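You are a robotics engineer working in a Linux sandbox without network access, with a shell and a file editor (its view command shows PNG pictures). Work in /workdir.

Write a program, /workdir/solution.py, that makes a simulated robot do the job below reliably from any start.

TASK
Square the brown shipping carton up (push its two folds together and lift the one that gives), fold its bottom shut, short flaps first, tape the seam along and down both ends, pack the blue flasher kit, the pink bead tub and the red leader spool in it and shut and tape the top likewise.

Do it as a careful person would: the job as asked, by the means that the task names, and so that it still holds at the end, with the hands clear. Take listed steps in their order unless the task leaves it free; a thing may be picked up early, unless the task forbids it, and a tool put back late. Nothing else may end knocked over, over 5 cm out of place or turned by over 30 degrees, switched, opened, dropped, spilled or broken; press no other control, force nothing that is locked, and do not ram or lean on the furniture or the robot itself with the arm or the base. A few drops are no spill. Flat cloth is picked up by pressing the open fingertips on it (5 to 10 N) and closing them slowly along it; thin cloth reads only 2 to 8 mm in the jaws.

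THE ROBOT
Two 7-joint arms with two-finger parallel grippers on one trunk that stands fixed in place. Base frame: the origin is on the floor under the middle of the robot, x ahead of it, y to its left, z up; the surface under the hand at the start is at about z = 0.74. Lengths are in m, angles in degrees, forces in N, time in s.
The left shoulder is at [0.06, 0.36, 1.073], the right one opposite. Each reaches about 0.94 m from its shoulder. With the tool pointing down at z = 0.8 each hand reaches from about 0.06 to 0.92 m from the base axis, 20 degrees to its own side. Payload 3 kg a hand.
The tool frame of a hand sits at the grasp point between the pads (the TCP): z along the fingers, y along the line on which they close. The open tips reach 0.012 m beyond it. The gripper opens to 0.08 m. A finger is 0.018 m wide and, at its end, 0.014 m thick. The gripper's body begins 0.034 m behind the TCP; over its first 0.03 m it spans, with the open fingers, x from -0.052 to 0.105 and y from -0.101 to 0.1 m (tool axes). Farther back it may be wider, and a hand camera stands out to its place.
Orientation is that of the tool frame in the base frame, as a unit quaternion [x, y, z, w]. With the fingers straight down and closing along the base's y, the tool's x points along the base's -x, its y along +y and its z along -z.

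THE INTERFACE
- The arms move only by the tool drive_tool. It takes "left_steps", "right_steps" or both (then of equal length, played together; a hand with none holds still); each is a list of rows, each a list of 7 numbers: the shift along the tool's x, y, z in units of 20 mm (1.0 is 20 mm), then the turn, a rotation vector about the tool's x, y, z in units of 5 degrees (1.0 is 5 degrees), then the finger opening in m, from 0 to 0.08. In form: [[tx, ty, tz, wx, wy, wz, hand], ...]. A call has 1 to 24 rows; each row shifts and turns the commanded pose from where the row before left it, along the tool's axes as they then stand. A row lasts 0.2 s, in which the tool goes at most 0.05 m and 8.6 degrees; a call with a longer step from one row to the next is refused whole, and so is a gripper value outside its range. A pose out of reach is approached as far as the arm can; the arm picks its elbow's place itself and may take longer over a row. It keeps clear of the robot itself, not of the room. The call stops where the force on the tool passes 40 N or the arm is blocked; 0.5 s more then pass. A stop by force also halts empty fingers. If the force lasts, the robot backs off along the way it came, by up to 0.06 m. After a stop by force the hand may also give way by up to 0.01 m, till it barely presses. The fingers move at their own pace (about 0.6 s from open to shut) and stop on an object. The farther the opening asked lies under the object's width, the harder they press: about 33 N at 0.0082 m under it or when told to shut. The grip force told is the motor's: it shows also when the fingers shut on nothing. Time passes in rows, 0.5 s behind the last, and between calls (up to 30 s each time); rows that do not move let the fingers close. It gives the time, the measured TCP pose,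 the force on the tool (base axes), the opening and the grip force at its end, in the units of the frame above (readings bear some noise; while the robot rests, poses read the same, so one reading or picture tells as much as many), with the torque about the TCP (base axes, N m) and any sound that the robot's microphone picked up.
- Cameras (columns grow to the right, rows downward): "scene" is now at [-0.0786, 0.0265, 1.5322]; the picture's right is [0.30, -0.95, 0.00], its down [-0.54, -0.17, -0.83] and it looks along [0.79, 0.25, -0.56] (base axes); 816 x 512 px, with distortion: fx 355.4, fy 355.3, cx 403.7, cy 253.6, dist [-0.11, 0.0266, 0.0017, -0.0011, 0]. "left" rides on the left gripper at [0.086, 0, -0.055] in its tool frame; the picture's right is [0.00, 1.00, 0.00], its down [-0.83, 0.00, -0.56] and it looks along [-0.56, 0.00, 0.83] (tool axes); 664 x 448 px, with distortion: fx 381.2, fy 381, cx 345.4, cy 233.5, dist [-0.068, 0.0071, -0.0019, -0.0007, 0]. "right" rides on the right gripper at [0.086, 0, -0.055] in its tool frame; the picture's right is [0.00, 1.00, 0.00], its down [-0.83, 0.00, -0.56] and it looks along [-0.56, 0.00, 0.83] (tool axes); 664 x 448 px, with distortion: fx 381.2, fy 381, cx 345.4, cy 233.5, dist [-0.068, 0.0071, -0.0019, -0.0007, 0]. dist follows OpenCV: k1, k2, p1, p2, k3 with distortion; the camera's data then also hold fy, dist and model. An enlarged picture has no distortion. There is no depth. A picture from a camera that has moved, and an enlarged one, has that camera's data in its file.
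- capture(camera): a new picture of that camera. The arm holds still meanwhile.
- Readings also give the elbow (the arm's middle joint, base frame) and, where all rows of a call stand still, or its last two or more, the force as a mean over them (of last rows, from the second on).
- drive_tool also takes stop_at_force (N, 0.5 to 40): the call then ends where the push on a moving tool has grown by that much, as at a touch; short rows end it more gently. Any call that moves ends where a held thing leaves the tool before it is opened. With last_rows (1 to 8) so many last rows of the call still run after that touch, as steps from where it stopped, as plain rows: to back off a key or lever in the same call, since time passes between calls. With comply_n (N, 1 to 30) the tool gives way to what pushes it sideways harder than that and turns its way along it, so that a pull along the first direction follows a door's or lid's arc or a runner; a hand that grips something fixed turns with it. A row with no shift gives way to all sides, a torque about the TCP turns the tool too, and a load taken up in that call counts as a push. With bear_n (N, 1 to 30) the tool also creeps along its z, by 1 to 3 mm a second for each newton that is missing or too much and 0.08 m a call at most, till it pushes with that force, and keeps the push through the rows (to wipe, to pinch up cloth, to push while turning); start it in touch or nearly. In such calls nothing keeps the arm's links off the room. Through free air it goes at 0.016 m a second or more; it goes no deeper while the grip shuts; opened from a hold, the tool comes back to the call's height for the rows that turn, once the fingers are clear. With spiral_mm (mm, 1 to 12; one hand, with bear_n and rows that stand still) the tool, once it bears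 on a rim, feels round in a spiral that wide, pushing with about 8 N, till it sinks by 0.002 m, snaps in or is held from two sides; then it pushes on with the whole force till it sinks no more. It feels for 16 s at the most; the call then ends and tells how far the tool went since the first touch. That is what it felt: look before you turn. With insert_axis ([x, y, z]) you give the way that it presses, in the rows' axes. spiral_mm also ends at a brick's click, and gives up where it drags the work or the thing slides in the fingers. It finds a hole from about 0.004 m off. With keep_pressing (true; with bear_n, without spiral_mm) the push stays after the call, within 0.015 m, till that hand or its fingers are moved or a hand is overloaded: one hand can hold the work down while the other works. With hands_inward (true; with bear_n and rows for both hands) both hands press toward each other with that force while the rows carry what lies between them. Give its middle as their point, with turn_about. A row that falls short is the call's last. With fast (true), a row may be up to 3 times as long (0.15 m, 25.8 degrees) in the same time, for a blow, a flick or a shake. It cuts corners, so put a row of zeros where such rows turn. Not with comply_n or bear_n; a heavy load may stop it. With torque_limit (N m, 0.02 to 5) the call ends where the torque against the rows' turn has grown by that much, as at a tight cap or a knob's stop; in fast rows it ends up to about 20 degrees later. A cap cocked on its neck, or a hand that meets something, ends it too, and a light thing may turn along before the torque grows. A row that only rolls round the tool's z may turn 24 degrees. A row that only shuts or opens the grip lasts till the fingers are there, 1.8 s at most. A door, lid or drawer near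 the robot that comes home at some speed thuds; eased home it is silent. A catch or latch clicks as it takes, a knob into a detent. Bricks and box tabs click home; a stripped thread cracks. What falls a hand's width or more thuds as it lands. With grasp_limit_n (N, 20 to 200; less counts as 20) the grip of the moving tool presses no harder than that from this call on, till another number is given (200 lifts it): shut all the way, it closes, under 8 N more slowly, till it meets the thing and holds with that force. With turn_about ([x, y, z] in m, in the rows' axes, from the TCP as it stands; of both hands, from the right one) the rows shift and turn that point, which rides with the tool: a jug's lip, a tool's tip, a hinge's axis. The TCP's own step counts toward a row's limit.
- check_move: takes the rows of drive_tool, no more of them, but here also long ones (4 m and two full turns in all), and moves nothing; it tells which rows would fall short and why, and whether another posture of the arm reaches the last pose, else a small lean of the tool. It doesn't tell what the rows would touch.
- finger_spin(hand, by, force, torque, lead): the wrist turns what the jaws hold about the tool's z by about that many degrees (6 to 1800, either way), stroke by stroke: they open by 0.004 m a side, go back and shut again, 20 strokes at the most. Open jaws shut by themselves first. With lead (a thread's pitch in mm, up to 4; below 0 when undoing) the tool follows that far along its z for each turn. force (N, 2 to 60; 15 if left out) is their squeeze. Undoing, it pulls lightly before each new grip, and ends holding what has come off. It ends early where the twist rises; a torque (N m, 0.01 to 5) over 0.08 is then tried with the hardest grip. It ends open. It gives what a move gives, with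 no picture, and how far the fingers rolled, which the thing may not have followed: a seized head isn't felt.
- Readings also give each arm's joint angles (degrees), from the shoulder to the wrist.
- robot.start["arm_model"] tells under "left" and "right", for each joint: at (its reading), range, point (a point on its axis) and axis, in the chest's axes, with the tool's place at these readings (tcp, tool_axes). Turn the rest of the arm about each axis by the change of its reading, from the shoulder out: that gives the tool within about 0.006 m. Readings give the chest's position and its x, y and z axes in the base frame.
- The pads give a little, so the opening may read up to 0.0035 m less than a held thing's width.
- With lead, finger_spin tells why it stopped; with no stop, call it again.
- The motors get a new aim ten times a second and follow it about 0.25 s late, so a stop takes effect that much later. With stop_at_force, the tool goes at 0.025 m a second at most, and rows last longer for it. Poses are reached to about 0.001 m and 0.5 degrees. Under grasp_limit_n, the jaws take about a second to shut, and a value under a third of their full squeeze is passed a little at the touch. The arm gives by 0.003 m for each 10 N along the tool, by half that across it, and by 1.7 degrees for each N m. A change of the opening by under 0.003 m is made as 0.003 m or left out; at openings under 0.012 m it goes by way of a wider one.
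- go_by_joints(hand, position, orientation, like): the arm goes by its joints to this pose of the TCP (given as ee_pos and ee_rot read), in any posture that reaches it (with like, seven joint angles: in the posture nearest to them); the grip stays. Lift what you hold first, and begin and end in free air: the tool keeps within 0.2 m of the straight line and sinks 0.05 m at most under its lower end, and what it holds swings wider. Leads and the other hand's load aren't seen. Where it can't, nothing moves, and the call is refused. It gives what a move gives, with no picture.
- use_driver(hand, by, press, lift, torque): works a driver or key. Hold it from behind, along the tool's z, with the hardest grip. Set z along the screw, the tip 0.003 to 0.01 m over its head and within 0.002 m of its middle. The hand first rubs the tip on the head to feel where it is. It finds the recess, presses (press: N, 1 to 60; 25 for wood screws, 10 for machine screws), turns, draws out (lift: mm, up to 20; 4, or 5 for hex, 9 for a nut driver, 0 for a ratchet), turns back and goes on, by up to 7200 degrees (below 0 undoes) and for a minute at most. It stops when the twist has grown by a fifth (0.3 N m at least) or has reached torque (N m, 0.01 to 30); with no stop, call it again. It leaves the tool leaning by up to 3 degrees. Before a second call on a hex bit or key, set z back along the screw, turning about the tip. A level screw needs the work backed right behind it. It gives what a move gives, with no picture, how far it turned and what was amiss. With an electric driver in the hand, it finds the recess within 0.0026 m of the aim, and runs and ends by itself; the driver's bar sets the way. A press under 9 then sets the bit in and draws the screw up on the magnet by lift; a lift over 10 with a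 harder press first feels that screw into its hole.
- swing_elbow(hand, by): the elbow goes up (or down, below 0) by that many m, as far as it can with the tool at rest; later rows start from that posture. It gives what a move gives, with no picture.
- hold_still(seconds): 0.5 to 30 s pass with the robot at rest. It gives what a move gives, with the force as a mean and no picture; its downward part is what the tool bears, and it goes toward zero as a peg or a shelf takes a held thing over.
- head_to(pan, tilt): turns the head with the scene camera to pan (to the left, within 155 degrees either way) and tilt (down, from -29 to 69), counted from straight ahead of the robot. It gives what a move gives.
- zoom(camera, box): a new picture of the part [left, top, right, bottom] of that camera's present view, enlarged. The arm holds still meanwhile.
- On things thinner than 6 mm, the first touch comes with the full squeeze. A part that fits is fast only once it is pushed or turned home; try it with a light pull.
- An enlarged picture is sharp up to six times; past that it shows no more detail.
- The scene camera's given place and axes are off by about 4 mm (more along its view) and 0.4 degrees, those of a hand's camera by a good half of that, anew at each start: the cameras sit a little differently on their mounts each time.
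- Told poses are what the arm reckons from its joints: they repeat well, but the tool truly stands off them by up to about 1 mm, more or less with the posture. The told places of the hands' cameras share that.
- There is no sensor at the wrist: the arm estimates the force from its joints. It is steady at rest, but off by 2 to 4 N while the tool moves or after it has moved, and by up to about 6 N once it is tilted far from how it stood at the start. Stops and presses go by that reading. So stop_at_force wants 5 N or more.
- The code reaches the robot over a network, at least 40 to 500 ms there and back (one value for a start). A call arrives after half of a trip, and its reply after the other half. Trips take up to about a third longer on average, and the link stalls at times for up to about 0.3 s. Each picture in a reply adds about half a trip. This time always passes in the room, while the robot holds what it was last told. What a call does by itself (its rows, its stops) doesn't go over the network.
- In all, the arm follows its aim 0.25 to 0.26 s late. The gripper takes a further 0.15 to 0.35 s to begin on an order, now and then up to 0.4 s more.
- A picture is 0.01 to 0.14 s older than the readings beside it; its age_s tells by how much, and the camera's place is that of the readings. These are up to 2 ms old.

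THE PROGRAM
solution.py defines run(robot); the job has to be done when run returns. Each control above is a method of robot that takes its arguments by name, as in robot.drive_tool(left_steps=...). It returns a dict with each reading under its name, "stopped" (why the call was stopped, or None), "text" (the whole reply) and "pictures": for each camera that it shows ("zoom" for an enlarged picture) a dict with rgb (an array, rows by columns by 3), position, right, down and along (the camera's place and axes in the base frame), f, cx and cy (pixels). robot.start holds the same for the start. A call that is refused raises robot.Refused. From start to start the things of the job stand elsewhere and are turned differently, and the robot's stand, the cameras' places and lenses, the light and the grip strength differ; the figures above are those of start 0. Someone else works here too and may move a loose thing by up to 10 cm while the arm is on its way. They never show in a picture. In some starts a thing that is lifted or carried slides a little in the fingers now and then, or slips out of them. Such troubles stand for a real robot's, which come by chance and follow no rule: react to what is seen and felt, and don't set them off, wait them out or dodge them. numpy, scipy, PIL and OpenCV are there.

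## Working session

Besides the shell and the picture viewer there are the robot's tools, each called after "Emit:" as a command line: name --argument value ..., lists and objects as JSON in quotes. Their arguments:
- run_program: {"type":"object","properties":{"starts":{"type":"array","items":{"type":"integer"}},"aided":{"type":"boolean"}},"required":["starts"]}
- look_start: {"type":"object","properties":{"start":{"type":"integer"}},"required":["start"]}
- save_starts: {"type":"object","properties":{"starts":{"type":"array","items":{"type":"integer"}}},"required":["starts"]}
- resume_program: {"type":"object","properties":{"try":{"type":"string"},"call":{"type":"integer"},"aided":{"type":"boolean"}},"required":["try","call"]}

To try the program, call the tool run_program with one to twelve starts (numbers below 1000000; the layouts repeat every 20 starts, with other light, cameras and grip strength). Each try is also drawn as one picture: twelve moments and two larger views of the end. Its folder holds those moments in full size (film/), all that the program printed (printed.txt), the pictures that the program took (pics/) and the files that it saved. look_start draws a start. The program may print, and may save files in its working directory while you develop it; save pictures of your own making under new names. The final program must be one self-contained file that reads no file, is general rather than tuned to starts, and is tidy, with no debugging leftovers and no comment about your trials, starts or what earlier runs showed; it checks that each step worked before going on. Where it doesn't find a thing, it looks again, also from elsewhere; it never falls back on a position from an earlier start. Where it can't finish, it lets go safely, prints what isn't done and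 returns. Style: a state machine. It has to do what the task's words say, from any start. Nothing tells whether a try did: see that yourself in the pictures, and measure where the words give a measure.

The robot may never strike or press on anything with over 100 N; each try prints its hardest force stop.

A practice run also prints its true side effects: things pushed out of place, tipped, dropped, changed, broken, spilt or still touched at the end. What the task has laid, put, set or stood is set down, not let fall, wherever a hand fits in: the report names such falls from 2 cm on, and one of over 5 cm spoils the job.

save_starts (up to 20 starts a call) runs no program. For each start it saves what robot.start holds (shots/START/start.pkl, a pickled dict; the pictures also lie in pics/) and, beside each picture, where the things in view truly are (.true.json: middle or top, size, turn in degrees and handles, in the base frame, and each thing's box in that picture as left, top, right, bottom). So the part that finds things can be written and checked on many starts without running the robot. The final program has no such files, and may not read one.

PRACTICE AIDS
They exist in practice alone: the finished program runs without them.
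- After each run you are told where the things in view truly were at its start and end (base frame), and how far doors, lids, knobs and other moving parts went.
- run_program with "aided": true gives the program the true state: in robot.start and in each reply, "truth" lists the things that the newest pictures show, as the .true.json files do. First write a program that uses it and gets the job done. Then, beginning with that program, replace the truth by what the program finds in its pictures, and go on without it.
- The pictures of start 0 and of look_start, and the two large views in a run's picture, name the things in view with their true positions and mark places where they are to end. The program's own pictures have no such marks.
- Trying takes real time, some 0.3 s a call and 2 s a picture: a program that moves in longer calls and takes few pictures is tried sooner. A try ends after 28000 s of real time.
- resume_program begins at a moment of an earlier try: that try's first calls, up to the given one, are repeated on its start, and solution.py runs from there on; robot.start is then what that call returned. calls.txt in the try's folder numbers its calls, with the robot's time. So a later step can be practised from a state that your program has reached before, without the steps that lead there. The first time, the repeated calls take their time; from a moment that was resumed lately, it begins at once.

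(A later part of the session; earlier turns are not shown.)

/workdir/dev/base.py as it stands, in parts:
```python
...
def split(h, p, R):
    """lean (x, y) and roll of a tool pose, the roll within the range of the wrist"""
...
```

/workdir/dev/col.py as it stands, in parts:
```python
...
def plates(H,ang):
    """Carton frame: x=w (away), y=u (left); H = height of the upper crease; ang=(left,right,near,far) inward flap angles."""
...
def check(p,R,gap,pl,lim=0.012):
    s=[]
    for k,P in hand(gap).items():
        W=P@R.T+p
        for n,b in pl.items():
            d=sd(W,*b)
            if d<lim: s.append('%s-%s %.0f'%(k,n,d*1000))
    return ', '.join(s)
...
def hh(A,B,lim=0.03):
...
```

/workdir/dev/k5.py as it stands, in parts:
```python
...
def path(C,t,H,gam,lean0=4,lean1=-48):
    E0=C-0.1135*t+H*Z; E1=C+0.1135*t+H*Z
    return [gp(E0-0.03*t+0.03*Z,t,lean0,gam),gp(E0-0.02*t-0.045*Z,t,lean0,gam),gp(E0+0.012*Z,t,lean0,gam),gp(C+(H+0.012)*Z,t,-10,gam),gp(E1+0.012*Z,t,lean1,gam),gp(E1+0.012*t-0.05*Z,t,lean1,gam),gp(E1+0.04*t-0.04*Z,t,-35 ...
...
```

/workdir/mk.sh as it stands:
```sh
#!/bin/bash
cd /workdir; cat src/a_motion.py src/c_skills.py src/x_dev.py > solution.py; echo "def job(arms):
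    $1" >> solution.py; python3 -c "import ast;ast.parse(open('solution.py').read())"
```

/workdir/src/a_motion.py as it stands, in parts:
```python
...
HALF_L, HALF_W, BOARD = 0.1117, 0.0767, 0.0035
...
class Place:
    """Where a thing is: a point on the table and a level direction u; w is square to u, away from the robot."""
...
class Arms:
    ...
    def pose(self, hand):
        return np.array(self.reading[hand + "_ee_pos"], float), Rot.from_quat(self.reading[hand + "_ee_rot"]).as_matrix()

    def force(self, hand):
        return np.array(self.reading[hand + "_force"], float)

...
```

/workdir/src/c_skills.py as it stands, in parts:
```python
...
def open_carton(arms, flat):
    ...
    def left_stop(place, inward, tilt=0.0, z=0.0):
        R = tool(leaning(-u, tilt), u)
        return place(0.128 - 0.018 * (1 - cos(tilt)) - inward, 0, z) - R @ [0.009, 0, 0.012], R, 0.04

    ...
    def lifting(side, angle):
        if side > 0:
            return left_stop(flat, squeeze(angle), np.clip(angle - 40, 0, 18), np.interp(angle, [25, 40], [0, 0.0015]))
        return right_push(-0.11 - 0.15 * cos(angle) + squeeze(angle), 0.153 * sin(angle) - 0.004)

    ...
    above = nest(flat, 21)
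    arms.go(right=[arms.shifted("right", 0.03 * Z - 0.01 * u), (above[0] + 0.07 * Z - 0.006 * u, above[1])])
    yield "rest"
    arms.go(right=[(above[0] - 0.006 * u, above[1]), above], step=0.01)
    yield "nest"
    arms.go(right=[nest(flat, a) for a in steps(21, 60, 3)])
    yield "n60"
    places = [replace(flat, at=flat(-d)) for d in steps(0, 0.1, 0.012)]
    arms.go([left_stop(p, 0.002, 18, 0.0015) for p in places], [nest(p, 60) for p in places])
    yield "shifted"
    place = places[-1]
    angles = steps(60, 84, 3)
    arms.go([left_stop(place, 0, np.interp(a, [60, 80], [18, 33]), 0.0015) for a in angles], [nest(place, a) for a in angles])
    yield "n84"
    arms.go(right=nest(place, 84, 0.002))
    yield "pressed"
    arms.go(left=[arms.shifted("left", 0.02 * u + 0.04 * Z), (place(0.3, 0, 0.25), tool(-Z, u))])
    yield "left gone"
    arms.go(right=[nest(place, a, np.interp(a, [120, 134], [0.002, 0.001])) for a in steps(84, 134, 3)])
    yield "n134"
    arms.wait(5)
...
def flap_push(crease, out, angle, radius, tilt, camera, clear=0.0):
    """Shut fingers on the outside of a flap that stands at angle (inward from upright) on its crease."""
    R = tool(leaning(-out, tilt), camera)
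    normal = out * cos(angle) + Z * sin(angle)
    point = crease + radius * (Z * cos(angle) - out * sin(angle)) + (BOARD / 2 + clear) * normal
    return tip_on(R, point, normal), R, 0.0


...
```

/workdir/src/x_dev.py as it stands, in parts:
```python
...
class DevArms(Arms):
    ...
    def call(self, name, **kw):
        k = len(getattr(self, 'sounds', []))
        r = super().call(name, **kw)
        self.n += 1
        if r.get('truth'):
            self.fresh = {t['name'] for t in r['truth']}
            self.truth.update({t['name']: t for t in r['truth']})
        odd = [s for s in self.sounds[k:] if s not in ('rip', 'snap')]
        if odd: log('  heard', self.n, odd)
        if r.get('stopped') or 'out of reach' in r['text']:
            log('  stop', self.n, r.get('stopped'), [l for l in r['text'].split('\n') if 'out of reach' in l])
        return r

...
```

View /workdir/runs/047_start0/film.png

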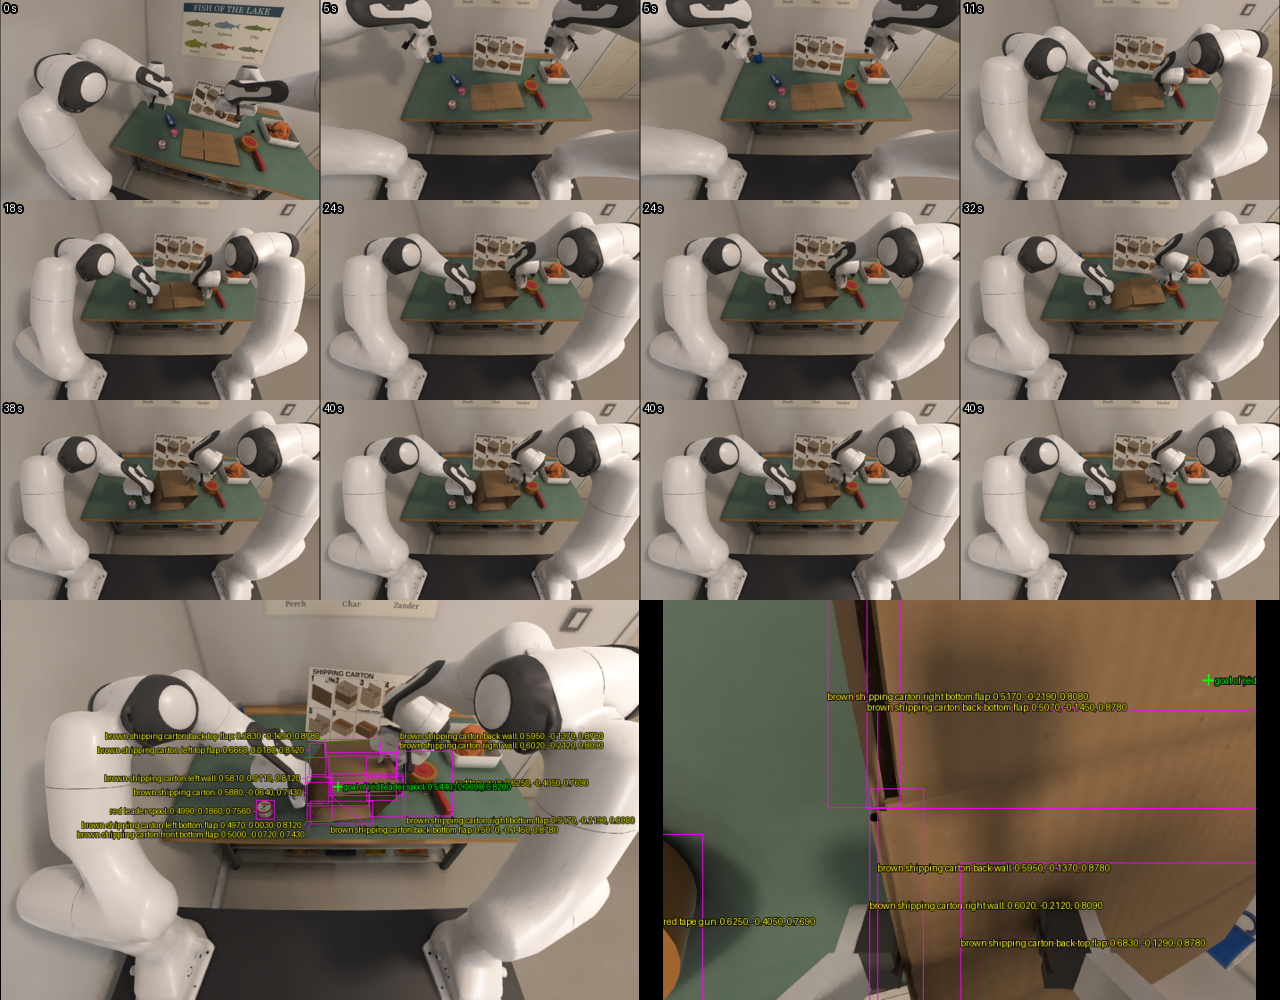

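```bash
cd /workdir; cat dev/s1.py | head -90; ls runs | tr '\n' ' '; ls runs/047_start0
```

```text
def nest(O,u,w,th,press,push=0,t=30,gap=0.03):
    zt=-Z*cos(t)+u*sin(t); R=tool(zt,u); m=R[:,1]
    top=0.0015+0.15*sin(th)+0.002
    P=O-0.11*u+0.0015*Z
    s=-u*cos(th)+Z*sin(th); n=-u*sin(th)-Z*cos(th)
    zl=top-gap*sin(t)
    k=(zl-0.0015-0.002*n[2])/sin(th)
    Lw=P+k*s+0.002*n
    return (Lw-0.012*zt+m*gap/2-press*s-push*n,R,gap)

def square1(g):
    g.call('head_to', pan=0, tilt=50)
    D = tool(-Z, Y)
    g.go(left=([0.45, 0.30, 1.1], D), right=([0.45, -0.35, 1.1], D))
    g.show('start',True)
    c = g.thing('brown shipping carton inside')
    u = -rot(Z, c['yaw'])@X; w = np.cross(u, Z)
    O = np.array([*c['top'][:2], TABLE])+0.0445*w
    RR = toolx(-Z, -u)
    tip = np.array([-0.009,0,0.012]); heel=np.array([0.009,0,0.012])
    def L(a, z, t=0):
        R = toolx(-Z*cos(t)-u*sin(t), u)
        return (O + (a+0.018)*u + z*Z - R@heel, R, 0.04)
    def R(a, z): return (O + a*u + z*Z - RR@tip, RR, 0.04)
    def st(tag, pic=False):
        if pic: g.call('capture',camera='scene')
        a,b=[np.array([u,Z])@(g.pose(h)[0]+g.pose(h)[1]@tip-O) for h in ('left','right')]
        lw=g.thing('brown shipping carton left wall')
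        print(g.n,tag,'F %.1f'%((g.force('left')-g.force('right'))@u/2),'Fz %.1f %.1f'%(g.force('left')[2],g.force('right')[2]),a,b,'d %.4f'%np.linalg.norm(a-b),lw and lw['now'])
    g.go(left=[L(0.119,0.15),L(0.119,0.01)], right=[R(-0.268,0.15),R(-0.268,0.01)])
    g.go(left=L(0.119,0.000), right=R(-0.268,0.001),step=0.004)
    e=0.011
    g.go(left=L(0.11-e,0.0),right=R(-0.26+e,0.001), step=0.003); st('sq',True)
    g.go(right=R(-0.26+e,0.016), step=0.002); st('up')
    def ee(a): return np.interp(a,[8,25],[0.011,0.005])
    def arc(a):
        return R(-0.11-0.15*cos(a)+ee(a), 0.001+0.153*sin(a)-0.15*sin(2))
    def left(a):
        return L(0.11-ee(a),0,np.clip(a-40,0,18))
    a0=8
    for a in (15,25,40,55,68):
        bs=np.linspace(a0,a,7)[1:]
        g.go(right=[arc(b) for b in bs], left=[left(b) for b in bs]); a0=a
        st(f'arc{a}', a in (25,68))
    g.go(right=[arc(b) for b in np.linspace(68,30,8)[1:]])
    st('back')
    g.rel('right', -0.01*u+0.06*Z)
    st('released',True)
    return O,u,w

def run(robot):
    g = Rig(robot)
    O,u,w=square1(g)
    th=g.thing('brown shipping carton left wall')['now']
    c=g.thing('brown shipping carton'); print(c)
    p,R,_=nest(O,u,w,th,0,-0.02)
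    g.go(right=[(p+0.05*Z-0.01*u,R,0.03),(p+0.012*Z-0.01*u,R)])
    g.show('pre',True)
    g.go(right=[nest(O,u,w,b,-0.002) for b in np.linspace(th,68,8)])
    g.show('n68')
    g.go(right=nest(O,u,w,68,0.004)); g.show('press',True)
    g.rel('left',0.12*Z+0.08*u); g.show('left gone')
    th=68
    for tgt in (90,105,115,125):
        g.go(right=[nest(O,u,w,b,0.004) for b in np.linspace(th,tgt,8)[1:]])
        g.show(f'n{tgt}')
        g.go(right=[nest(O,u,w,b,-0.004) for b in np.linspace(tgt,tgt-35,8)])
        g.show('rel',tgt==125)
        th=tgt-35
002_start0 003_start0 004_start0 005_start0 006_start0 007_start0 008_start0 009_start0 009_start13 009_start3 009_start8 010_start0 011_start0 012_start0 013_start0 014_start0 015_start0 016_start0 017_start0 018_start0 019_start0 020_start0 021_start0 022_start0 023_start0 024_start0 025_start0 026_start0 027_start0 028_start0 029_start0 030_start0 031_start0 032_start0 033_start0 034_start0 035_start0 036_start0 037_start0 038_start0 039_start0 040_start0 041_start0 042_start0 043_start0 044_start0 045_start0 046_start0 047_start0 calls.txt
film
film.png
log.txt
look_005_flat.pkl
pics
printed.txt
solution.py
```

```bash
cd /workdir; python3 - <<'E'
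import re
s=open('src/c_skills.py').read()
s=s.replace("np.interp(angle, [25, 40], [0, 0.0015]))","np.interp(angle, [25, 60], [0, 0.005]))")
s=s.replace("left_stop(p, 0.002, 18, 0.0015)","left_stop(p, 0.004, 18, 0.006)").replace("[18, 33]), 0.0015)","[18, 33]), 0.006)")
open('src/c_skills.py','w').write(s)
s=open('src/x_dev.py').read()
s=s.replace("""[l for l in r['text'].split('\\n') if 'out of reach' in l])""","""[l for l in r['text'].split('\\n') if 'out of reach' in l], self.force('left'), self.force('right'), self.pose('left')[0], self.pose('right')[0])""")
open('src/x_dev.py','w').write(s)
E
./mk.sh 'pipeline(arms,0,19)'
```

```text
(no output)
```

Emit:
run_program --starts '[0]' --aided true

```text
start 0: the program ran to its end; ended at 193 s after 80 calls; force stops 1, the hardest at 49 N; side effects: order box back bottom is still touched; picture: runs/048_start0/film.png
truly, at the start (base frame, m): brown shipping carton middle [0.587, -0.047, 0.742], turned -85.0 degrees; blue flasher kit middle [0.748, 0.19, 0.755], turned 27.0 degrees; brown shipping carton inside top [0.543, -0.051, 0.818], turned -85.0 degrees; pink bead tub middle [0.622, 0.13, 0.757], turned -90.0 degrees; red leader spool middle [0.499, 0.186, 0.756], turned -101.0 degrees; brown shipping carton back wall middle [0.6, -0.196, 0.751], turned to 178.0 degrees (shut 90.0, open 0.0); brown shipping carton back bottom flap middle [0.512, -0.204, 0.751], turned to 0.0 degrees (shut 90.0, open 0.0); brown shipping carton back top flap middle [0.689, -0.189, 0.751], turned to 0.0 degrees (shut 90.0, open 0.0); brown shipping carton front bottom flap middle [0.499, -0.055, 0.742], turned to 0.0 degrees (shut 90.0, open 0.0); brown shipping carton left wall middle [0.584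, -0.012, 0.748], turned to 2.0 degrees (shut 90.0, open 0.0); brown shipping carton left bottom flap middle [0.5, -0.019, 0.748], turned to 0.0 degrees (shut 90.0, open 0.0); brown shipping carton front top flap middle [0.676, -0.039, 0.742], turned to 0.0 degrees (shut 90.0, open 0.0); brown shipping carton left top flap middle [0.669, -0.005, 0.748], turned to 0.0 degrees (shut 90.0, open 0.0); red tape gun middle [0.625, -0.404, 0.769], turned 8.0 degrees; carton leaflet middle [0.955, -0.16, 0.873], turned -99.0 degrees
truly, at the end (base frame, m): brown shipping carton middle [0.51, -0.019, 0.866], turned -168.0 degrees; blue flasher kit middle [0.748, 0.19, 0.755], turned 27.0 degrees; brown shipping carton inside top [0.527, -0.094, 0.911], turned -168.0 degrees; pink bead tub middle [0.622, 0.13, 0.757], turned -90.0 degrees; red leader spool middle [0.499, 0.186, 0.756], turned -101.0 degrees; brown shipping carton right bottom flap middle [0.453, -0.11, 0.926], turned to 70.9 degrees (shut 90.0, open 0.0); brown shipping carton front bottom flap middle [0.51, -0.019, 0.955], turned to 0.2 degrees (shut 90.0, open 0.0); brown shipping carton back bottom flap middle [0.542, -0.163, 0.955], turned to 9.2 degrees (shut 90.0, open 0.0); brown shipping carton right wall middle [0.418, -0.118, 0.866], turned to 90.3 degrees (shut 90.0, open 0.0); brown shipping carton back wall middle [0.544, -0.169, 0.866], turned to 89.7 degrees (shut 90.0, open 0.0); brown shipping carton left bottom flap middle [0.6, -0.079, 0.923], turned to 75.4 degrees (shut 90.0, open 0.0); brown shipping carton left wall middle [0.636, -0.071, 0.866], turned to 90.3 degrees (shut 90.0, open 0.0); brown shipping carton right top flap middle [0.418, -0.118, 0.782], turned to -0.0 degrees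 (shut 90.0, open 0.0); brown shipping carton back top flap middle [0.544, -0.169, 0.778], turned to 0.1 degrees (shut 90.0, open 0.0); brown shipping carton front top flap middle [0.51, -0.019, 0.778], turned to -0.1 degrees (shut 90.0, open 0.0); brown shipping carton left top flap middle [0.636, -0.071, 0.782], turned to 0.0 degrees (shut 90.0, open 0.0)
truly, parts that move: brown shipping carton back wall turns from 90 (shut) to 0 (open) degrees: 178 at the start, 45.4 to 178 on the way, 89.7 at the end; brown shipping carton back bottom flap turns from 90 (shut) to 0 (open) degrees: 0 at the start, -0.1 to 28.2 on the way, 9.2 at the end; brown shipping carton back top flap turns from 90 (shut) to 0 (open) degrees: 0 at the start, -1.3 to 0.9 on the way, 0.1 at the end; brown shipping carton front bottom flap turns from 90 (shut) to 0 (open) degrees: 0 at the start, 0 to 0.2 on the way, 0.2 at the end; brown shipping carton left wall turns from 90 (shut) to 0 (open) degrees: 2 at the start, 2 to 134.6 on the way, 90.3 at the end; brown shipping carton left bottom flap turns from 90 (shut) to 0 (open) degrees: 0 at the start, 0 to 115.4 on the way, 75.4 at the end; brown shipping carton front top flap turns from 90 (shut) to 0 (open) degrees: 0 at the start, -0.1 to 2.1 on the way, -0.1 at the end; brown shipping carton left top flap turns from 90 (shut) to 0 (open) degrees: 0 at the start, 0 to 0 on the way, 0 at the end
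TROUBLE stopped in row 8 (right hand): the force on the tool passed its limit at 49 N (the readings are from after the stop); the commanded pose is now the measured one 79 [2.4, 8.7, 28.0, 125.5, 18.2, 34.4, -152.0] [-1.2, -6.6, 29.4, 142.3, 27.2, 41.7, -3.5] C[0.511, -0.019, 0.867] y-168 t90 bbf=9 lbf=75 lw=90 rbf=71
```

```bash
cd /workdir; cut -c1-330 runs/048_start0/log.txt
```

```text
[5] look flat C[0.587, -0.047, 0.742] y-85 t0 [13.6, -19.9, -1.8, 128.8, 9.6, 69.3, -81.4] [15.5, -22.4, -14.9, 130.0, 4.8, 71.3, -89.8]
edge 0.395 cy -0.134
-- open from call 5 t 4.7
[6] hover: L[-0.  1.  1.] R[-0.  1. -2.] C[0.587, -0.047, 0.742] y-85 t0
[9] squeezed: L[-2. 23.  6.] R[  2. -23.  -0.] C[0.588, -0.047, 0.742] y-85 t0
[12] lifted: L[-1.  6. -1.] R[-0. -2. -1.] C[0.587, -0.054, 0.743] y-85 t1 lw=71
[14] rest: L[1. 1. 0.] R[-1. -2. -1.] C[0.586, -0.048, 0.742] y-85 t0 lw=23
[15] nest: L[1. 1. 1.] R[-1. -1. -0.] C[0.586, -0.046, 0.742] y-85 t0 lw=21
[16] n60: L[-1.  9.  7.] R[ 0. -4.  1.] C[0.587, -0.048, 0.742] y-85 t0 lw=61
[17] shifted: L[0. 8. 7.] R[-1. -1. -0.] C[0.596, -0.148, 0.742] y-85 t0 lw=61
[18] n84: L[ 2.  2. -0.] R[-0. -3.  1.] C[0.596, -0.149, 0.742] y-85 t0 lw=86
[19] pressed: L[ 2.  3. -0.] R[-1. -3.  6.] C[0.596, -0.149, 0.742] y-85 t0 lw=86
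[20] left gone: L[ 1.  0. -0.] R[ 0. -3.  4.] C[0.596, -0.149, 0.742] y-85 t0 lw=86
[21] n134: L[0. 0. 0.] R[1. 1. 1.] C[0.596, -0.148, 0.742] y-85 t0 lw=134
[24] free: L[ 0. -0. -0.] R[-0.  2. -3.] C[0.596, -0.142, 0.742] y-85 t0 lw=90
[28] look lying C[0.596, -0.142, 0.742] y-85 t0 lw=90 [-5.9, -14.6, 24.7, 122.4, 16.4, 68.4, -77.4] [17.2, -19.2, -25.9, 125.4, 1.9, 73.2, -97.8]
-- stand from call 28 t 65.3
[31] pinched: L[1. 7. 1.] R[ 0. -5.  1.] C[0.596, -0.142, 0.742] y-85 t0 lw=89
[33] tipped: L[3. 6. 1.] R[ 2. -6.  2.] C[0.44, -0.133, 0.867] y-90 t89 lw=89
[40] look bottom_open C[0.439, -0.132, 0.866] y-90 t90 lw=89 [-3.4, -14.1, 22.3, 122.3, 16.0, 68.4, -77.0] [16.9, -18.8, -25.5, 125.2, 2.0, 73.3, -97.9]
-- short from call 40 t 92.5
[41] hover: L[1. 1. 0.] R[ 0. -1. -0.] C[0.439, -0.132, 0.866] y-90 t90 lw=89
[43] s60: L[0. 8. 3.] R[ 0. -4.  2.] C[0.441, -0.136, 0.866] y-90 t90 lbf=56 lw=90 rbf=58
[44] s122: L[ 1. -3.  4.] R[0. 5. 4.] C[0.44, -0.136, 0.866] y-90 t90 lbf=115 lw=90 rbf=114
[51] look bottom_short C[0.44, -0.136, 0.866] y-90 t90 lbf=69 lw=90 rbf=68 [-3.9, -14.3, 22.5, 122.4, 16.3, 68.7, -77.5] [18.5, -19.0, -27.0, 125.1, 1.4, 73.4, -97.8]
-- yaw from call 51 t 126.7
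[54] held: L[1. 1. 0.] R[ 0. -0. -2.] C[0.44, -0.135, 0.866] y-90 t90 lbf=69 lw=90 rbf=68
[62] look bottom_yawed C[0.502, -0.057, 0.866] y-152 t90 lbf=69 lw=89 rbf=68 [-3.9, -14.3, 22.6, 122.4, 16.3, 68.7, -77.3] [-11.2, -16.8, -0.6, 125.0, 9.8, 74.2, -104.5]
-- far from call 62 t 149.6
[63] hover: L[1. 1. 0.] R[ 1. -0.  0.] C[0.502, -0.057, 0.866] y-152 t90 lbf=69 lw=89 rbf=68
[65] held: L[2. 3. 4.] R[-0. -0. -1.] C[0.502, -0.057, 0.866] y-152 t90 lbf=94 lw=89 rbf=94
[67] a44: L[0. 4. 3.] R[ 3. -3.  6.] C[0.501, -0.046, 0.866] y-158 t90 bbf=28 lbf=94 lw=92 rbf=95
[69] holder gone: L[2. 2. 2.] R[ 1. -1.  0.] C[0.503, -0.022, 0.866] y-163 t90 bbf=11 lbf=79 lw=91 rbf=72
[70] a88: L[1. 2. 1.] R[ 0. -1.  3.] C[0.504, 0.001, 0.866] y-167 t90 bbf=11 lbf=79 lw=91 rbf=72
[76] look bottom_far C[0.504, 0.001, 0.866] y-168 t90 bbf=11 lbf=79 lw=91 rbf=72 [-8.7, -15.2, 27.0, 122.6, 17.4, 68.4, -78.6] [-8.8, -16.9, -2.8, 125.1, 9.5, 73.9, -104.5]
-- near from call 76 t 183.7
[77] hover: L[1. 1. 0.] R[-1. -1. -2.] C[0.504, 0.001, 0.866] y-168 t90 bbf=11 lbf=79 lw=91 rbf=72
  stop 79 stopped in row 8 (right hand): the force on the tool passed its limit at 49 N (the readings are from after the stop); the commanded pose is now the measured one [] [ 1.8  2.  -1.5] [ 1.1 -0.1  3.9] [0.5626 0.0456 0.9915] [ 0.4661 -0.1128  0.9737]
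TROUBLE stopped in row 8 (right hand): the force on the tool passed its limit at 49 N (the readings are from after the stop); the commanded pose is now the measured one 79 [2.4, 8.7, 28.0, 125.5, 18.2, 34.4, -152.0] [-1.2, -6.6, 29.4, 142.3, 27.2, 41.7, -3.5] C[0.511, -0.019, 0.867] y-168 t90 bbf=9 lbf=75 lw=90 rbf=71
```

View /workdir/runs/048_start0/film.png

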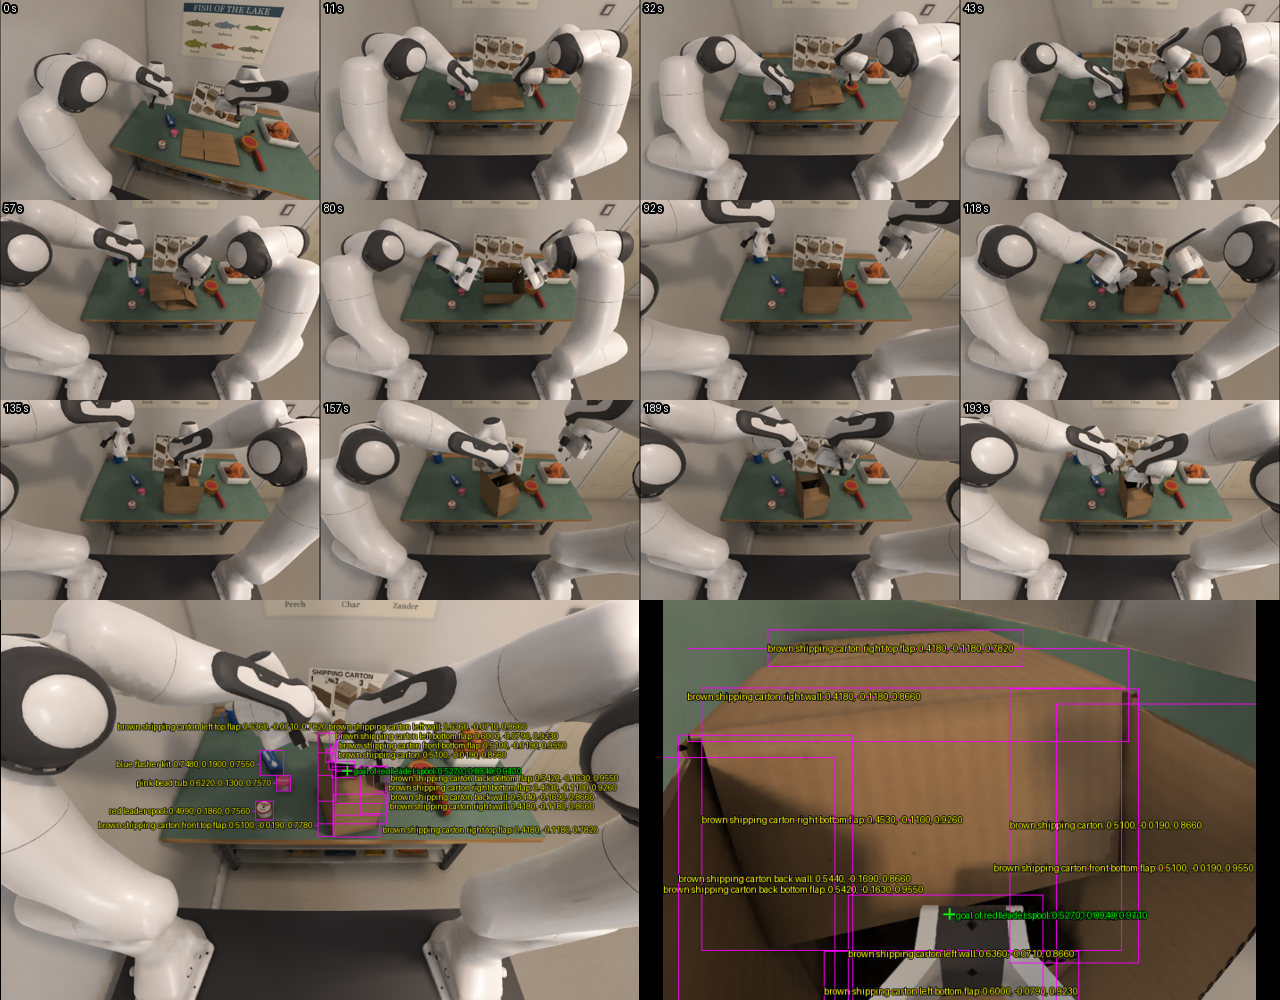

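```bash
cd /workdir; cat > dev/c4.py <<'E'
import sys; sys.path.insert(0,'/workdir/dev')
from col import *
exec(open('/workdir/src/a_motion.py').read()); exec(open('/workdir/src/c_skills.py').read())
TABLE=0
box=Place(np.zeros(3),Y)
H=0.1038
for fl in (0,-45):
 for a,r,t,off in ((115,.034,45,0),(130,.034,30,-.025),(140,.034,22,-.025),(140,.028,22,-.03),(140,.034,25,-.035),(145,.034,18,-.03),(150,.034,15,-.03),(140,.04,22,0),(150,.04,15,0)):
  P=[flap_push(box(s*HALF_L,off,H-0.003),s*box.u,a,r,t,-box.w) for s in (1,-1)]
  print(fl,a,r,t,off,check(*P[0],plates(H,(a,a,fl,fl)),0.012),'|',hh(*P))
E
python3 dev/c4.py
```

```text
0 115 0.034 45 0 finger-wL 2, finger-fL -0, cam-fN 8 | 
0 130 0.034 30 -0.025 finger-wL 3, finger-fL -0, cam-fN 5 | body/body 21
0 140 0.034 22 -0.025 finger-wL 2, finger-fL -0, cam-fN -0 | body/body 2
0 140 0.028 22 -0.03 finger-wL 3, finger-fL -0, cam-fN 4 | body/body 10
0 140 0.034 25 -0.035 finger-wL 1, finger-fL -0, body-fN 8, cam-fN -1 | body/body 10
0 145 0.034 18 -0.03 finger-wL 1, finger-fL -0, cam-fN -1 | body/body 1
0 150 0.034 15 -0.03 finger-wL 1, finger-fL -0, cam-fN -1 | body/body 0
0 140 0.04 22 0 finger-wL 0, finger-fL -1, body-wL 12, cam-fN -1 | body/body 1
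0 150 0.04 15 0 finger-wL -1, finger-fL -0, body-wL 11, body-fL 11, cam-fN -1 | body/body 0
-45 115 0.034 45 0 finger-wL 2, finger-fL -0 | 
-45 130 0.034 30 -0.025 finger-wL 3, finger-fL -0, cam-fN -1 | body/body 21
-45 140 0.034 22 -0.025 finger-wL 2, finger-fL -0, cam-fN -2 | body/body 2
-45 140 0.028 22 -0.03 finger-wL 3, finger-fL -0, cam-fN -2 | body/body 10
-45 140 0.034 25 -0.035 finger-wL 1, finger-fL -0, cam-fN -1 | body/body 10
-45 145 0.034 18 -0.03 finger-wL 1, finger-fL -0, cam-fN -2 | body/body 1
-45 150 0.034 15 -0.03 finger-wL 1, finger-fL -0, cam-fN -2 | body/body 0
-45 140 0.04 22 0 finger-wL 0, finger-fL -1, body-wL 12, cam-fN 3 | body/body 1
-45 150 0.04 15 0 finger-wL -1, finger-fL -0, body-wL 11, body-fL 11, cam-fN 0 | body/body 0
```

```bash
cd /workdir; for r in 031 032 033 034 035 036 037 038 039 040 041; do echo "== $r"; cut -c1-170 runs/${r}_start0/printed.txt | head -14; done | cut -c1-150 | head -120
```

```text
== 031
[1] free: FL [ 1.2  1.9 -1.2] FR [-1.9 -0.4 -1.2] | C[0.587, -0.047, 0.742] y-85 t0 bbf=0 bw=178
[8] pre: FL [-0.8  1.5 -0.8] FR [ 0.9 -3.2 -2.7] | C[0.587, -0.047, 0.742] y-85 t0 bbf=0 btf=0 bw=178 fbf=0 ftf=0 lbf=0 ltf=0 lw=2
8 free FR [ 1.0982 -2.7   ] [-0.32, 0.18, 0.03] 
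9 0.002 FR [ 1.1963 -2.    ] [-0.42, 0.08, 0.11] 
10 -0.002 FR [0.2871 6.5   ] [-0.55, 0.2, 0.12] 
  off: right [ 0.0008 -0.0009  0.0064] 0.4 [3.4, 55.7, 4.4, 73.5, 68.0, 110.0, 48.2]
11 -0.005 FR [-0.9746 11.5   ] [-0.59, 0.42, 0.11] 
  off: right [ 0.0008 -0.0009  0.0093] 0.3 [3.4, 55.8, 4.4, 73.5, 68.0, 110.0, 48.2]
12 -0.008 FR [-1.6136 18.    ] [-0.65, 0.54, 0.1] 
  off: right [ 0.0007 -0.0001  0.0095] 0.1 [4.3, 54.0, 2.4, 76.4, 68.7, 110.7, 46.3]
13 0.01 FR [-3.1949 18.1   ] [-0.45, 0.44, 0.14] 
  off: right [0.0004 0.0004 0.0091] 0.1 [3.9, 50.7, 1.9, 82.0, 67.7, 110.6, 43.6]
14 0.03 FR [-1.72 16.6 ] [-0.31, 0.44, -0.08] 
  off: right [0.0001 0.0004 0.0089] 0.3 [3.4, 47.8, 1.4, 87.0, 66.6, 110.5, 41.4]
== 032
[1] free: FL [-0.7  1.5 -0.6] FR [ 1.3 -2.4 -3.9] | C[0.587, -0.047, 0.742] y-85 t0 bbf=0 btf=0 bw=178 fbf=0 ftf=0 lbf=0 ltf=0 lw=2
2 ('pre', 25) FR [-1.1138 -1.4   ] [-0.44, -0.07, 0.18] 
3 -0.002 FR [-1.8021  2.4   ] [-0.57, 0.5, 0.08] 
4 s FR [-1.6709  3.2   ] [-0.46, 0.28, 0.01] 
  off: right [-0.0275 -0.0204  0.0185] 6.0 [6.8, 87.1, 7.4, 24.4, 72.5, 112.8, 100.8]
7 ('pre', 40) FR [-0.86 -2.4 ] [-0.29, 0.02, 0.24] 
  off: right [-0.0288 -0.0185  0.0187] 5.7 [3.5, 89.6, 23.6, 23.4, 56.5, 109.6, 102.0]
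8 -0.002 FR [-1.3515 -5.6   ] [-0.1, 0.05, 0.28] 
  off: right [-0.0274 -0.0192  0.0145] 4.7 [-4.8, 68.8, 21.5, 61.9, 55.0, 102.7, 87.7]
9 s FR [-1.8512  2.3   ] [-0.42, 0.7, 0.25] 
  off: right [-0.0295 -0.0205  0.0139] 5.9 [-5.7, 65.4, 22.0, 65.1, 55.4, 102.5, 87.0]
  off: right [-0.0418 -0.0292  0.0257] 7.7 [2.9, 90.3, 26.2, 22.9, 53.9, 109.5, 108.3]
12 ('pre', 48) FR [-0.7125 -1.4   ] [-0.32, 0.0, 0.13] 
  off: right [-0.0431 -0.0294  0.0273] 7.6 [0.1, 91.3, 36.6, 25.1, 43.0, 107.1, 108.0]
== 033
[1] free: FL [-0.7  1.5 -0.6] FR [ 1.3 -2.4 -3.9] | C[0.587, -0.047, 0.742] y-85 t0 bbf=0 btf=0 bw=178 fbf=0 ftf=0 lbf=0 ltf=0 lw=2
3 25 FR [-1.9799  4.7   ] [-0.81, 0.49, 0.15] 
4 s FR [-1.5556  4.8   ] [-0.64, 0.3, 0.04] 
8 40 FR [0.6364 3.4   ] [-0.44, 0.13, 0.05] 
9 s FR [-1.4849  5.2   ] [-0.13, 0.33, 0.17] 
  off: right [0.0005 0.0005 0.0191] 1.2 [0.3, 92.1, 42.3, 27.0, 33.8, 113.0, 115.4]
13 48 FR [ 0.2828 22.6   ] [-1.08, 0.42, -0.11] 
  off: right [0.0004 0.0017 0.0201] 1.1 [-8.3, 72.3, 30.8, 62.3, 41.2, 105.5, 99.6]
14 s FR [-9.3338 19.3   ] [-0.03, -0.37, 0.13] 
18 -35 FR [-0.2828 -3.1   ] [-0.38, 0.24, 0.19] 
19 s FR [-0.5657 -2.7   ] [-0.32, 0.39, 0.02] 
23 -60 FR [-1.7678 -2.4   ] [-0.46, 0.16, 0.27] 
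24 s FR [ 0.0707 -2.    ] [-0.44, 0.27, -0.09] 
28 -20 FR [-0.2121 -1.9   ] [-0.46, 0.13, 0.14] 
== 034
[1] free: FL [1.4 0.2 0.2] FR [-0.3 -0.3  0.2] | C[0.591, -0.082, 0.742] y-85 t0 bbf=0 btf=0 bw=97 fbf=0 ftf=0 lbf=0 ltf=0 lw=83 rbf=-0 rtf=-0 rw=83
[4] pre: FL [0.7 2.6 2.3] FR [-0.2 -0.7  2.5] | C[0.591, -0.082, 0.742] y-85 t0 bbf=0 btf=0 bw=97 fbf=0 ftf=0 lbf=0 ltf=0 lw=83 rbf=-0 rtf=-0 rw=83
[6] sq: FL [1.5 4.4 1.7] FR [ 0.2 -3.2 -1.3] | C[0.591, -0.082, 0.742] y-85 t0 bbf=0 btf=0 bw=98 fbf=0 ftf=0 lbf=0 ltf=0 lw=82 rbf=-0 rtf=-0 rw=82
[8] k0: FL [0.4 5.7 1.1] FR [ 2.5 -4.5 -0.3] | C[0.526, -0.085, 0.793] y-85 t23 bbf=0 btf=0 bw=98 fbf=0 ftf=0 lbf=0 ltf=0 lw=82 rbf=-0 rtf=-0 rw=82
[10] k0.25: FL [2.5 4.3 1.1] FR [ 1.1 -2.2  0.9] | C[0.481, -0.087, 0.833] y-85 t45 bbf=0 btf=0 bw=98 fbf=0 ftf=0 lbf=0 ltf=0 lw=82 rbf=-0 rtf=-0 rw=8
[12] k0.5: FL [2.3 5.2 0.3] FR [ 3.  -5.5  1. ] | C[0.453, -0.086, 0.855] y-85 t65 bbf=0 btf=0 bw=97 fbf=0 ftf=2 lbf=0 ltf=0 lw=83 rbf=-0 rtf=-0 rw=83
[14] k0.75: FL [2.5 4.7 1.5] FR [ 1.7 -3.6  0.5] | C[0.428, -0.085, 0.867] y-85 t88 bbf=0 btf=0 bw=99 fbf=0 ftf=1 lbf=0 ltf=0 lw=81 rbf=-0 rtf=-0 rw=8
[-17.4, 41.2, 34.3, 114.7, 67.2, 72.3, 23.5] [0.2, 41.7, -7.0, 101.8, 60.4, 109.0, 17.4]
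[17] open: FL [2.6 1.4 1.6] FR [ 1.4 -0.3  2.8] | C[0.427, -0.085, 0.866] y-84 t90 bbf=0 btf=0 bw=99 fbf=0 ftf=1 lbf=0 ltf=0 lw=81 rbf=-0 rtf=-0 rw=81
[20] end: FL [ 0.6  0.8 -1.3] FR [-0.7  0.2 -0.5] | C[0.427, -0.085, 0.866] y-84 t90 bbf=0 btf=0 bw=99 fbf=0 ftf=1 lbf=0 ltf=0 lw=81 rbf=-0 rtf=-0 rw=
Traceback (most recent call last):
== 035
[1] free: FL [ 0.6  0.7 -0.9] FR [-1.2 -0.4 -0.5] | C[0.427, -0.085, 0.866] y-84 t90 bbf=0 btf=0 bw=99 fbf=0 ftf=1 lbf=0 ltf=0 lw=81 rbf=-0 rtf=-0 rw=
[ 0.504  -0.0885  0.74  ] [-0.1045  0.9945  0.    ] 81.1
[3] pre: FL [1.1 1.9 1.4] FR [-0.2 -0.5  1.8] | C[0.427, -0.085, 0.866] y-84 t90 bbf=0 btf=0 bw=99 fbf=0 ftf=1 lbf=0 ltf=0 lw=81 rbf=-0 rtf=-0 rw=81
[5] at 30: FL [1.4 9.6 0.2] FR [ 0.  -6.9  1. ] | C[0.428, -0.087, 0.868] y-84 t90 bbf=-2 btf=0 bw=98 fbf=-1 ftf=1 lbf=26 ltf=0 lw=82 rbf=27 rtf=-0 rw
[7] rel: FL [1.3 2.3 1.3] FR [-0.6  0.7  0.5] | C[0.427, -0.087, 0.866] y-84 t90 bbf=-2 btf=0 bw=99 fbf=-1 ftf=1 lbf=10 ltf=0 lw=81 rbf=10 rtf=-0 rw=8
[9] at 60: FL [-0.5 13.4  5.3] FR [ -0.2 -11.9   6.2] | C[0.429, -0.089, 0.866] y-83 t90 bbf=-4 btf=1 bw=98 fbf=-5 ftf=1 lbf=46 ltf=0 lw=82 rbf=45 rtf
[11] rel: FL [0.5 1.6 0.5] FR [0.  0.5 0.5] | C[0.427, -0.089, 0.866] y-83 t90 bbf=-2 btf=1 bw=97 fbf=-2 ftf=1 lbf=22 ltf=0 lw=83 rbf=21 rtf=-0 rw=83
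[13] at 90: FL [ 1.5 18.1 23.4] FR [ -2.5 -16.   16.6] | C[0.43, -0.089, 0.866] y-83 t90 bbf=-7 btf=3 bw=98 fbf=-8 ftf=-1 lbf=57 ltf=0 lw=82 rbf=56 rt
[15] rel: FL [2.3 2.2 1.6] FR [-0.3  0.6  0.3] | C[0.427, -0.091, 0.866] y-83 t90 bbf=-2 btf=1 bw=96 fbf=-2 ftf=1 lbf=29 ltf=0 lw=84 rbf=28 rtf=-0 rw=
  stopped: stopped in row 16 (left hand): the force on the tool passed its limit at 40 N (the readings are from after the stop); the commanded pose is
[17] at 110: FL [ 3.9 -2.3 14.1] FR [-2.  -0.5  6.8] | C[0.433, -0.096, 0.866] y-82 t90 bbf=-2 btf=4 bw=94 fbf=-2 ftf=-2 lbf=64 ltf=0 lw=86 rbf=62 rtf
[20] rel: FL [1.2 1.9 1.4] FR [ 0.1 -1.1 -0.3] | C[0.427, -0.095, 0.866] y-82 t90 bbf=-2 btf=-0 bw=93 fbf=-2 ftf=2 lbf=37 ltf=0 lw=87 rbf=36 rtf=-0 rw
  stopped: stopped in row 14 (left hand): the force on the tool passed its limit at 44 N (the readings are from after the stop); the commanded pose is
[22] at 125: FL [ 0.8  5.3 11.9] FR [ 2.3 -2.1  7.6] | C[0.433, -0.095, 0.866] y-81 t90 bbf=-1 btf=4 bw=93 fbf=-1 ftf=-2 lbf=66 ltf=0 lw=87 rbf=68 rtf
== 036
[1] free: FL [ 0.6  0.7 -0.9] FR [-1.2 -0.4 -0.5] | C[0.427, -0.085, 0.866] y-84 t90 bbf=0 bw=99 fbf=0 ftf=1 lbf=0 ltf=0 lw=81 rbf=-0 rtf=-0 rw=81
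[ 0.504  -0.0885  0.74  ] [-0.1045  0.9945  0.    ] 81.1
[3] pre: FL [1.  2.3 1.4] FR [-0.1 -0.2  1.8] | C[0.427, -0.085, 0.866] y-84 t90 bbf=0 btf=0 bw=99 fbf=0 ftf=1 lbf=0 ltf=0 lw=81 rbf=-0 rtf=-0 rw=81
[5] at 20: FL [ 1.5  6.9 -1.1] FR [ 0.4 -4.   0.7] | C[0.428, -0.098, 0.869] y-84 t90 bbf=0 btf=0 bw=90 fbf=0 ftf=1 lbf=19 ltf=0 lw=90 rbf=20 rtf=-0 r
[7] at 40: FL [0.7 6.3 1.6] FR [ 1.7 -3.2  0.5] | C[0.428, -0.098, 0.866] y-84 t90 bbf=0 btf=0 bw=90 fbf=0 ftf=1 lbf=38 ltf=0 lw=90 rbf=40 rtf=-0 rw=9
[9] at 60: FL [1.9 6.  5.5] FR [-0.1 -3.8  1.7] | C[0.429, -0.099, 0.866] y-84 t90 bbf=0 btf=0 bw=90 fbf=0 ftf=1 lbf=57 ltf=0 lw=90 rbf=58 rtf=-0 rw=9
[11] rel: FL [1.9 1.  0.8] FR [ 1.7  0.8 -2. ] | C[0.428, -0.099, 0.866] y-84 t90 bbf=0 btf=0 bw=90 fbf=0 ftf=1 lbf=27 ltf=0 lw=90 rbf=28 rtf=-0 rw=90
[13] at 80: FL [ 1.9 -1.1  7.1] FR [0.6 2.3 4. ] | C[0.428, -0.098, 0.866] y-84 t90 bbf=0 btf=0 bw=90 fbf=1 ftf=2 lbf=76 ltf=0 lw=90 rbf=76 rtf=-0 rw=
[15] at 100: FL [ 1.4 -4.2  4.1] FR [0.8 3.3 3.4] | C[0.428, -0.098, 0.866] y-84 t90 bbf=0 btf=0 bw=90 fbf=1 ftf=1 lbf=96 ltf=0 lw=90 rbf=94 rtf=-0 rw
[17] rel: FL [1.6 1.  0.7] FR [-1.   2.2 -1.1] | C[0.428, -0.098, 0.866] y-84 t90 bbf=0 btf=1 bw=90 fbf=1 ftf=1 lbf=50 ltf=0 lw=90 rbf=49 rtf=-0 rw=90
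[19] at 120: FL [ 3.3 -3.2  5.5] FR [1.2 4.2 1.3] | C[0.428, -0.097, 0.866] y-84 t90 bbf=0 btf=0 bw=90 fbf=1 ftf=1 lbf=116 ltf=0 lw=90 rbf=112 rtf=-0 
[21] rel: FL [0.5 1.4 1. ] FR [-0.1 -0.3 -0.2] | C[0.428, -0.096, 0.866] y-84 t90 bbf=0 btf=1 bw=90 fbf=1 ftf=1 lbf=61 ltf=0 lw=90 rbf=59 rtf=-0 rw=90
== 037
[1] free: FL [0.6 1.5 0.9] FR [ 0.6  0.1 -0.2] | C[0.428, -0.096, 0.866] y-84 t90 bbf=0 btf=1 bw=90 fbf=1 ftf=1 lbf=61 ltf=0 lw=90 rbf=59 rtf=-0 rw=90
[3] 120: FL [ 3.6 -2.3  5. ] FR [-1.5  5.6  3.3] | C[0.428, -0.096, 0.866] y-84 t90 bbf=0 btf=1 bw=91 fbf=1 ftf=1 lbf=114 ltf=0 lw=89 rbf=114 rtf=-0 r
[4] held: FL [ 3.3 -2.2  5.3] FR [-1.   5.7  3. ] | C[0.428, -0.096, 0.866] y-84 t90 bbf=0 btf=1 bw=91 fbf=1 ftf=1 lbf=114 ltf=0 lw=89 rbf=114 rtf=-0 
[6] rel: FL [ 2.3  1.  -0.1] FR [ 0.2  0.7 -1.8] | C[0.428, -0.095, 0.866] y-84 t90 bbf=0 btf=1 bw=91 fbf=1 ftf=1 lbf=68 ltf=0 lw=89 rbf=68 rtf=-0 rw=
[8] 130: FL [ 0.5 -2.5  3.4] FR [-1.   3.   1.6] | C[0.427, -0.095, 0.866] y-84 t90 bbf=0 btf=1 bw=92 fbf=1 ftf=2 lbf=124 ltf=0 lw=88 rbf=123 rtf=-0 r
[10] 145: FL [ 2.4 -9.4  8.4] FR [-0.6  9.9  6.1] | C[0.428, -0.095, 0.866] y-84 t90 bbf=0 btf=1 bw=92 fbf=1 ftf=1 lbf=133 ltf=0 lw=88 rbf=133 rtf=-0 
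[12] rel: FL [1.5 0.9 1.9] FR [ 0.4 -1.2 -0.9] | C[0.428, -0.095, 0.866] y-84 t90 bbf=0 btf=1 bw=92 fbf=1 ftf=1 lbf=76 ltf=0 lw=88 rbf=76 rtf=-0 rw=88
[16] long 5: FL [-0.2 -0.2  3. ] FR [ 0.7 -1.   2.9] | C[0.428, -0.094, 0.866] y-85 t90 bbf=6 btf=1 bw=91 fbf=6 ftf=1 lbf=76 ltf=0 lw=89 rbf=76 rtf=-0
[18] long 10: FL [-1.7  1.2  3.5] FR [1.9 0.7 1.7] | C[0.428, -0.093, 0.866] y-86 t90 bbf=9 btf=1 bw=91 fbf=9 ftf=1 lbf=76 ltf=0 lw=89 rbf=76 rtf=-0 r
[20] long 15: FL [-5.8  0.3  4.9] FR [5.9 1.9 3.1] | C[0.428, -0.093, 0.866] y-87 t90 bbf=12 btf=1 bw=90 fbf=12 ftf=0 lbf=76 ltf=0 lw=90 rbf=76 rtf=-0
[22] long 20: FL [-17.9   2.7   9.9] FR [17.1 -0.7  1.6] | C[0.428, -0.093, 0.866] y-88 t90 bbf=12 btf=1 bw=90 fbf=12 ftf=0 lbf=76 ltf=0 lw=90 rbf=76 
[24] rel: FL [1.9 1.9 0.6] FR [-0.2  0.  -0.6] | C[0.428, -0.092, 0.866] y-88 t90 bbf=1 btf=1 bw=89 fbf=1 ftf=0 lbf=76 ltf=0 lw=91 rbf=76 rtf=-0 rw=91
0.3 [0.4987 0.1491 1.1201] [ 0.4996 -0.1492  1.1207] [1.  0.7 0.2] []
0.22 [0.4985 0.1097 1.12  ] [ 0.4992 -0.1094  1.1202] [ 1.1  0.1 -0.1] []
== 038
[1] free: FL [0.6 1.5 0.9] FR [ 0.6  0.1 -0.2] | C[0.428, -0.096, 0.866] y-84 t90 bbf=0 bw=90 fbf=1 ftf=1 lbf=61 ltf=0 lw=90 rbf=59 rtf=-0 rw=90
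157.9 [131.5, 131.8] (array([ 3.2, -9.7,  7.4]), array([-2.5, 10.5,  5.4])) [79.2, 79.5] [79.2, 79.5]
184.1 [132.1, 132.1] (array([ 2.5, -6.7,  5.5]), array([-0.2,  7.2,  6.1])) [79.8, 79.8] [79.8, 79.8]
220.2 [132.2, 132.3] (array([ 2.4, -7.4,  8.1]), array([-1.8,  7.7,  5.4])) [87.0, 80.0] [87.0, 80.0]
266.3 [132.8, 131.1] (array([ 2.3, -5.7,  9. ]), array([-0.9,  5.1,  3.6])) [87.1, 80.0] [87.1, 80.0]
344.0 [136.6, 134.1] (array([  2.9, -13.8,  19.1]), array([-1.5, 13.6, 12.6])) [87.1, 81.3] [87.1, 81.3]
[87.1, 81.3]
== 039
[1] free: FL [0.6 1.5 0.9] FR [ 0.6  0.1 -0.2] | C[0.428, -0.096, 0.866] y-84 t90 bbf=0 bw=90 fbf=1 ftf=1 lbf=61 ltf=0 lw=90 rbf=59 rtf=-0 rw=90
[8] yawed: FL [0.7 1.5 0.6] FR [-0.7 -0.6 -0.2] | C[0.444, -0.008, 0.867] y-140 t90 bbf=-0 btf=0 bw=92 fbf=1 ftf=1 lbf=61 ltf=0 lw=88 rbf=59 rtf=-0 rw
[11] yawed: FL [1.3 1.4 0. ] FR [-1.  -1.5 -1.4] | C[0.444, -0.009, 0.866] y-140 t90 bbf=-0 btf=0 bw=93 fbf=1 ftf=1 lbf=61 ltf=0 lw=87 rbf=59 rtf=-0 r
[ 0.491  -0.0695  0.74  ] [0.766  0.6428 0.    ] 87.4
  stopped: None ['left hand out of reach, approached as far as the arm can: row 18 (row 18: joint 7 at its end (1 is at the shoulder); short by 0.005 
  stopped: None ['left hand out of reach, approached as far as the arm can: row 3 (row 3: joint 7 at its end (1 is at the shoulder); short by 0.006 m 
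[15] held: FL [0.9 1.6 0.6] FR [-0.9  0.9  0.1] | C[0.444, -0.009, 0.866] y-140 t90 bbf=-0 bw=93 fbf=1 ftf=1 lbf=61 ltf=0 lw=87 rbf=59 rtf=-0 rw=87
[18] edge: FL [ 1.3  0.8 -0.2] FR [ 0.2 -2.4  5.5] | C[0.444, -0.009, 0.866] y-140 t90 bbf=-0 bw=93 fbf=1 ftf=1 lbf=61 ltf=0 lw=87 rbf=59 rtf=-0 rw=87
```

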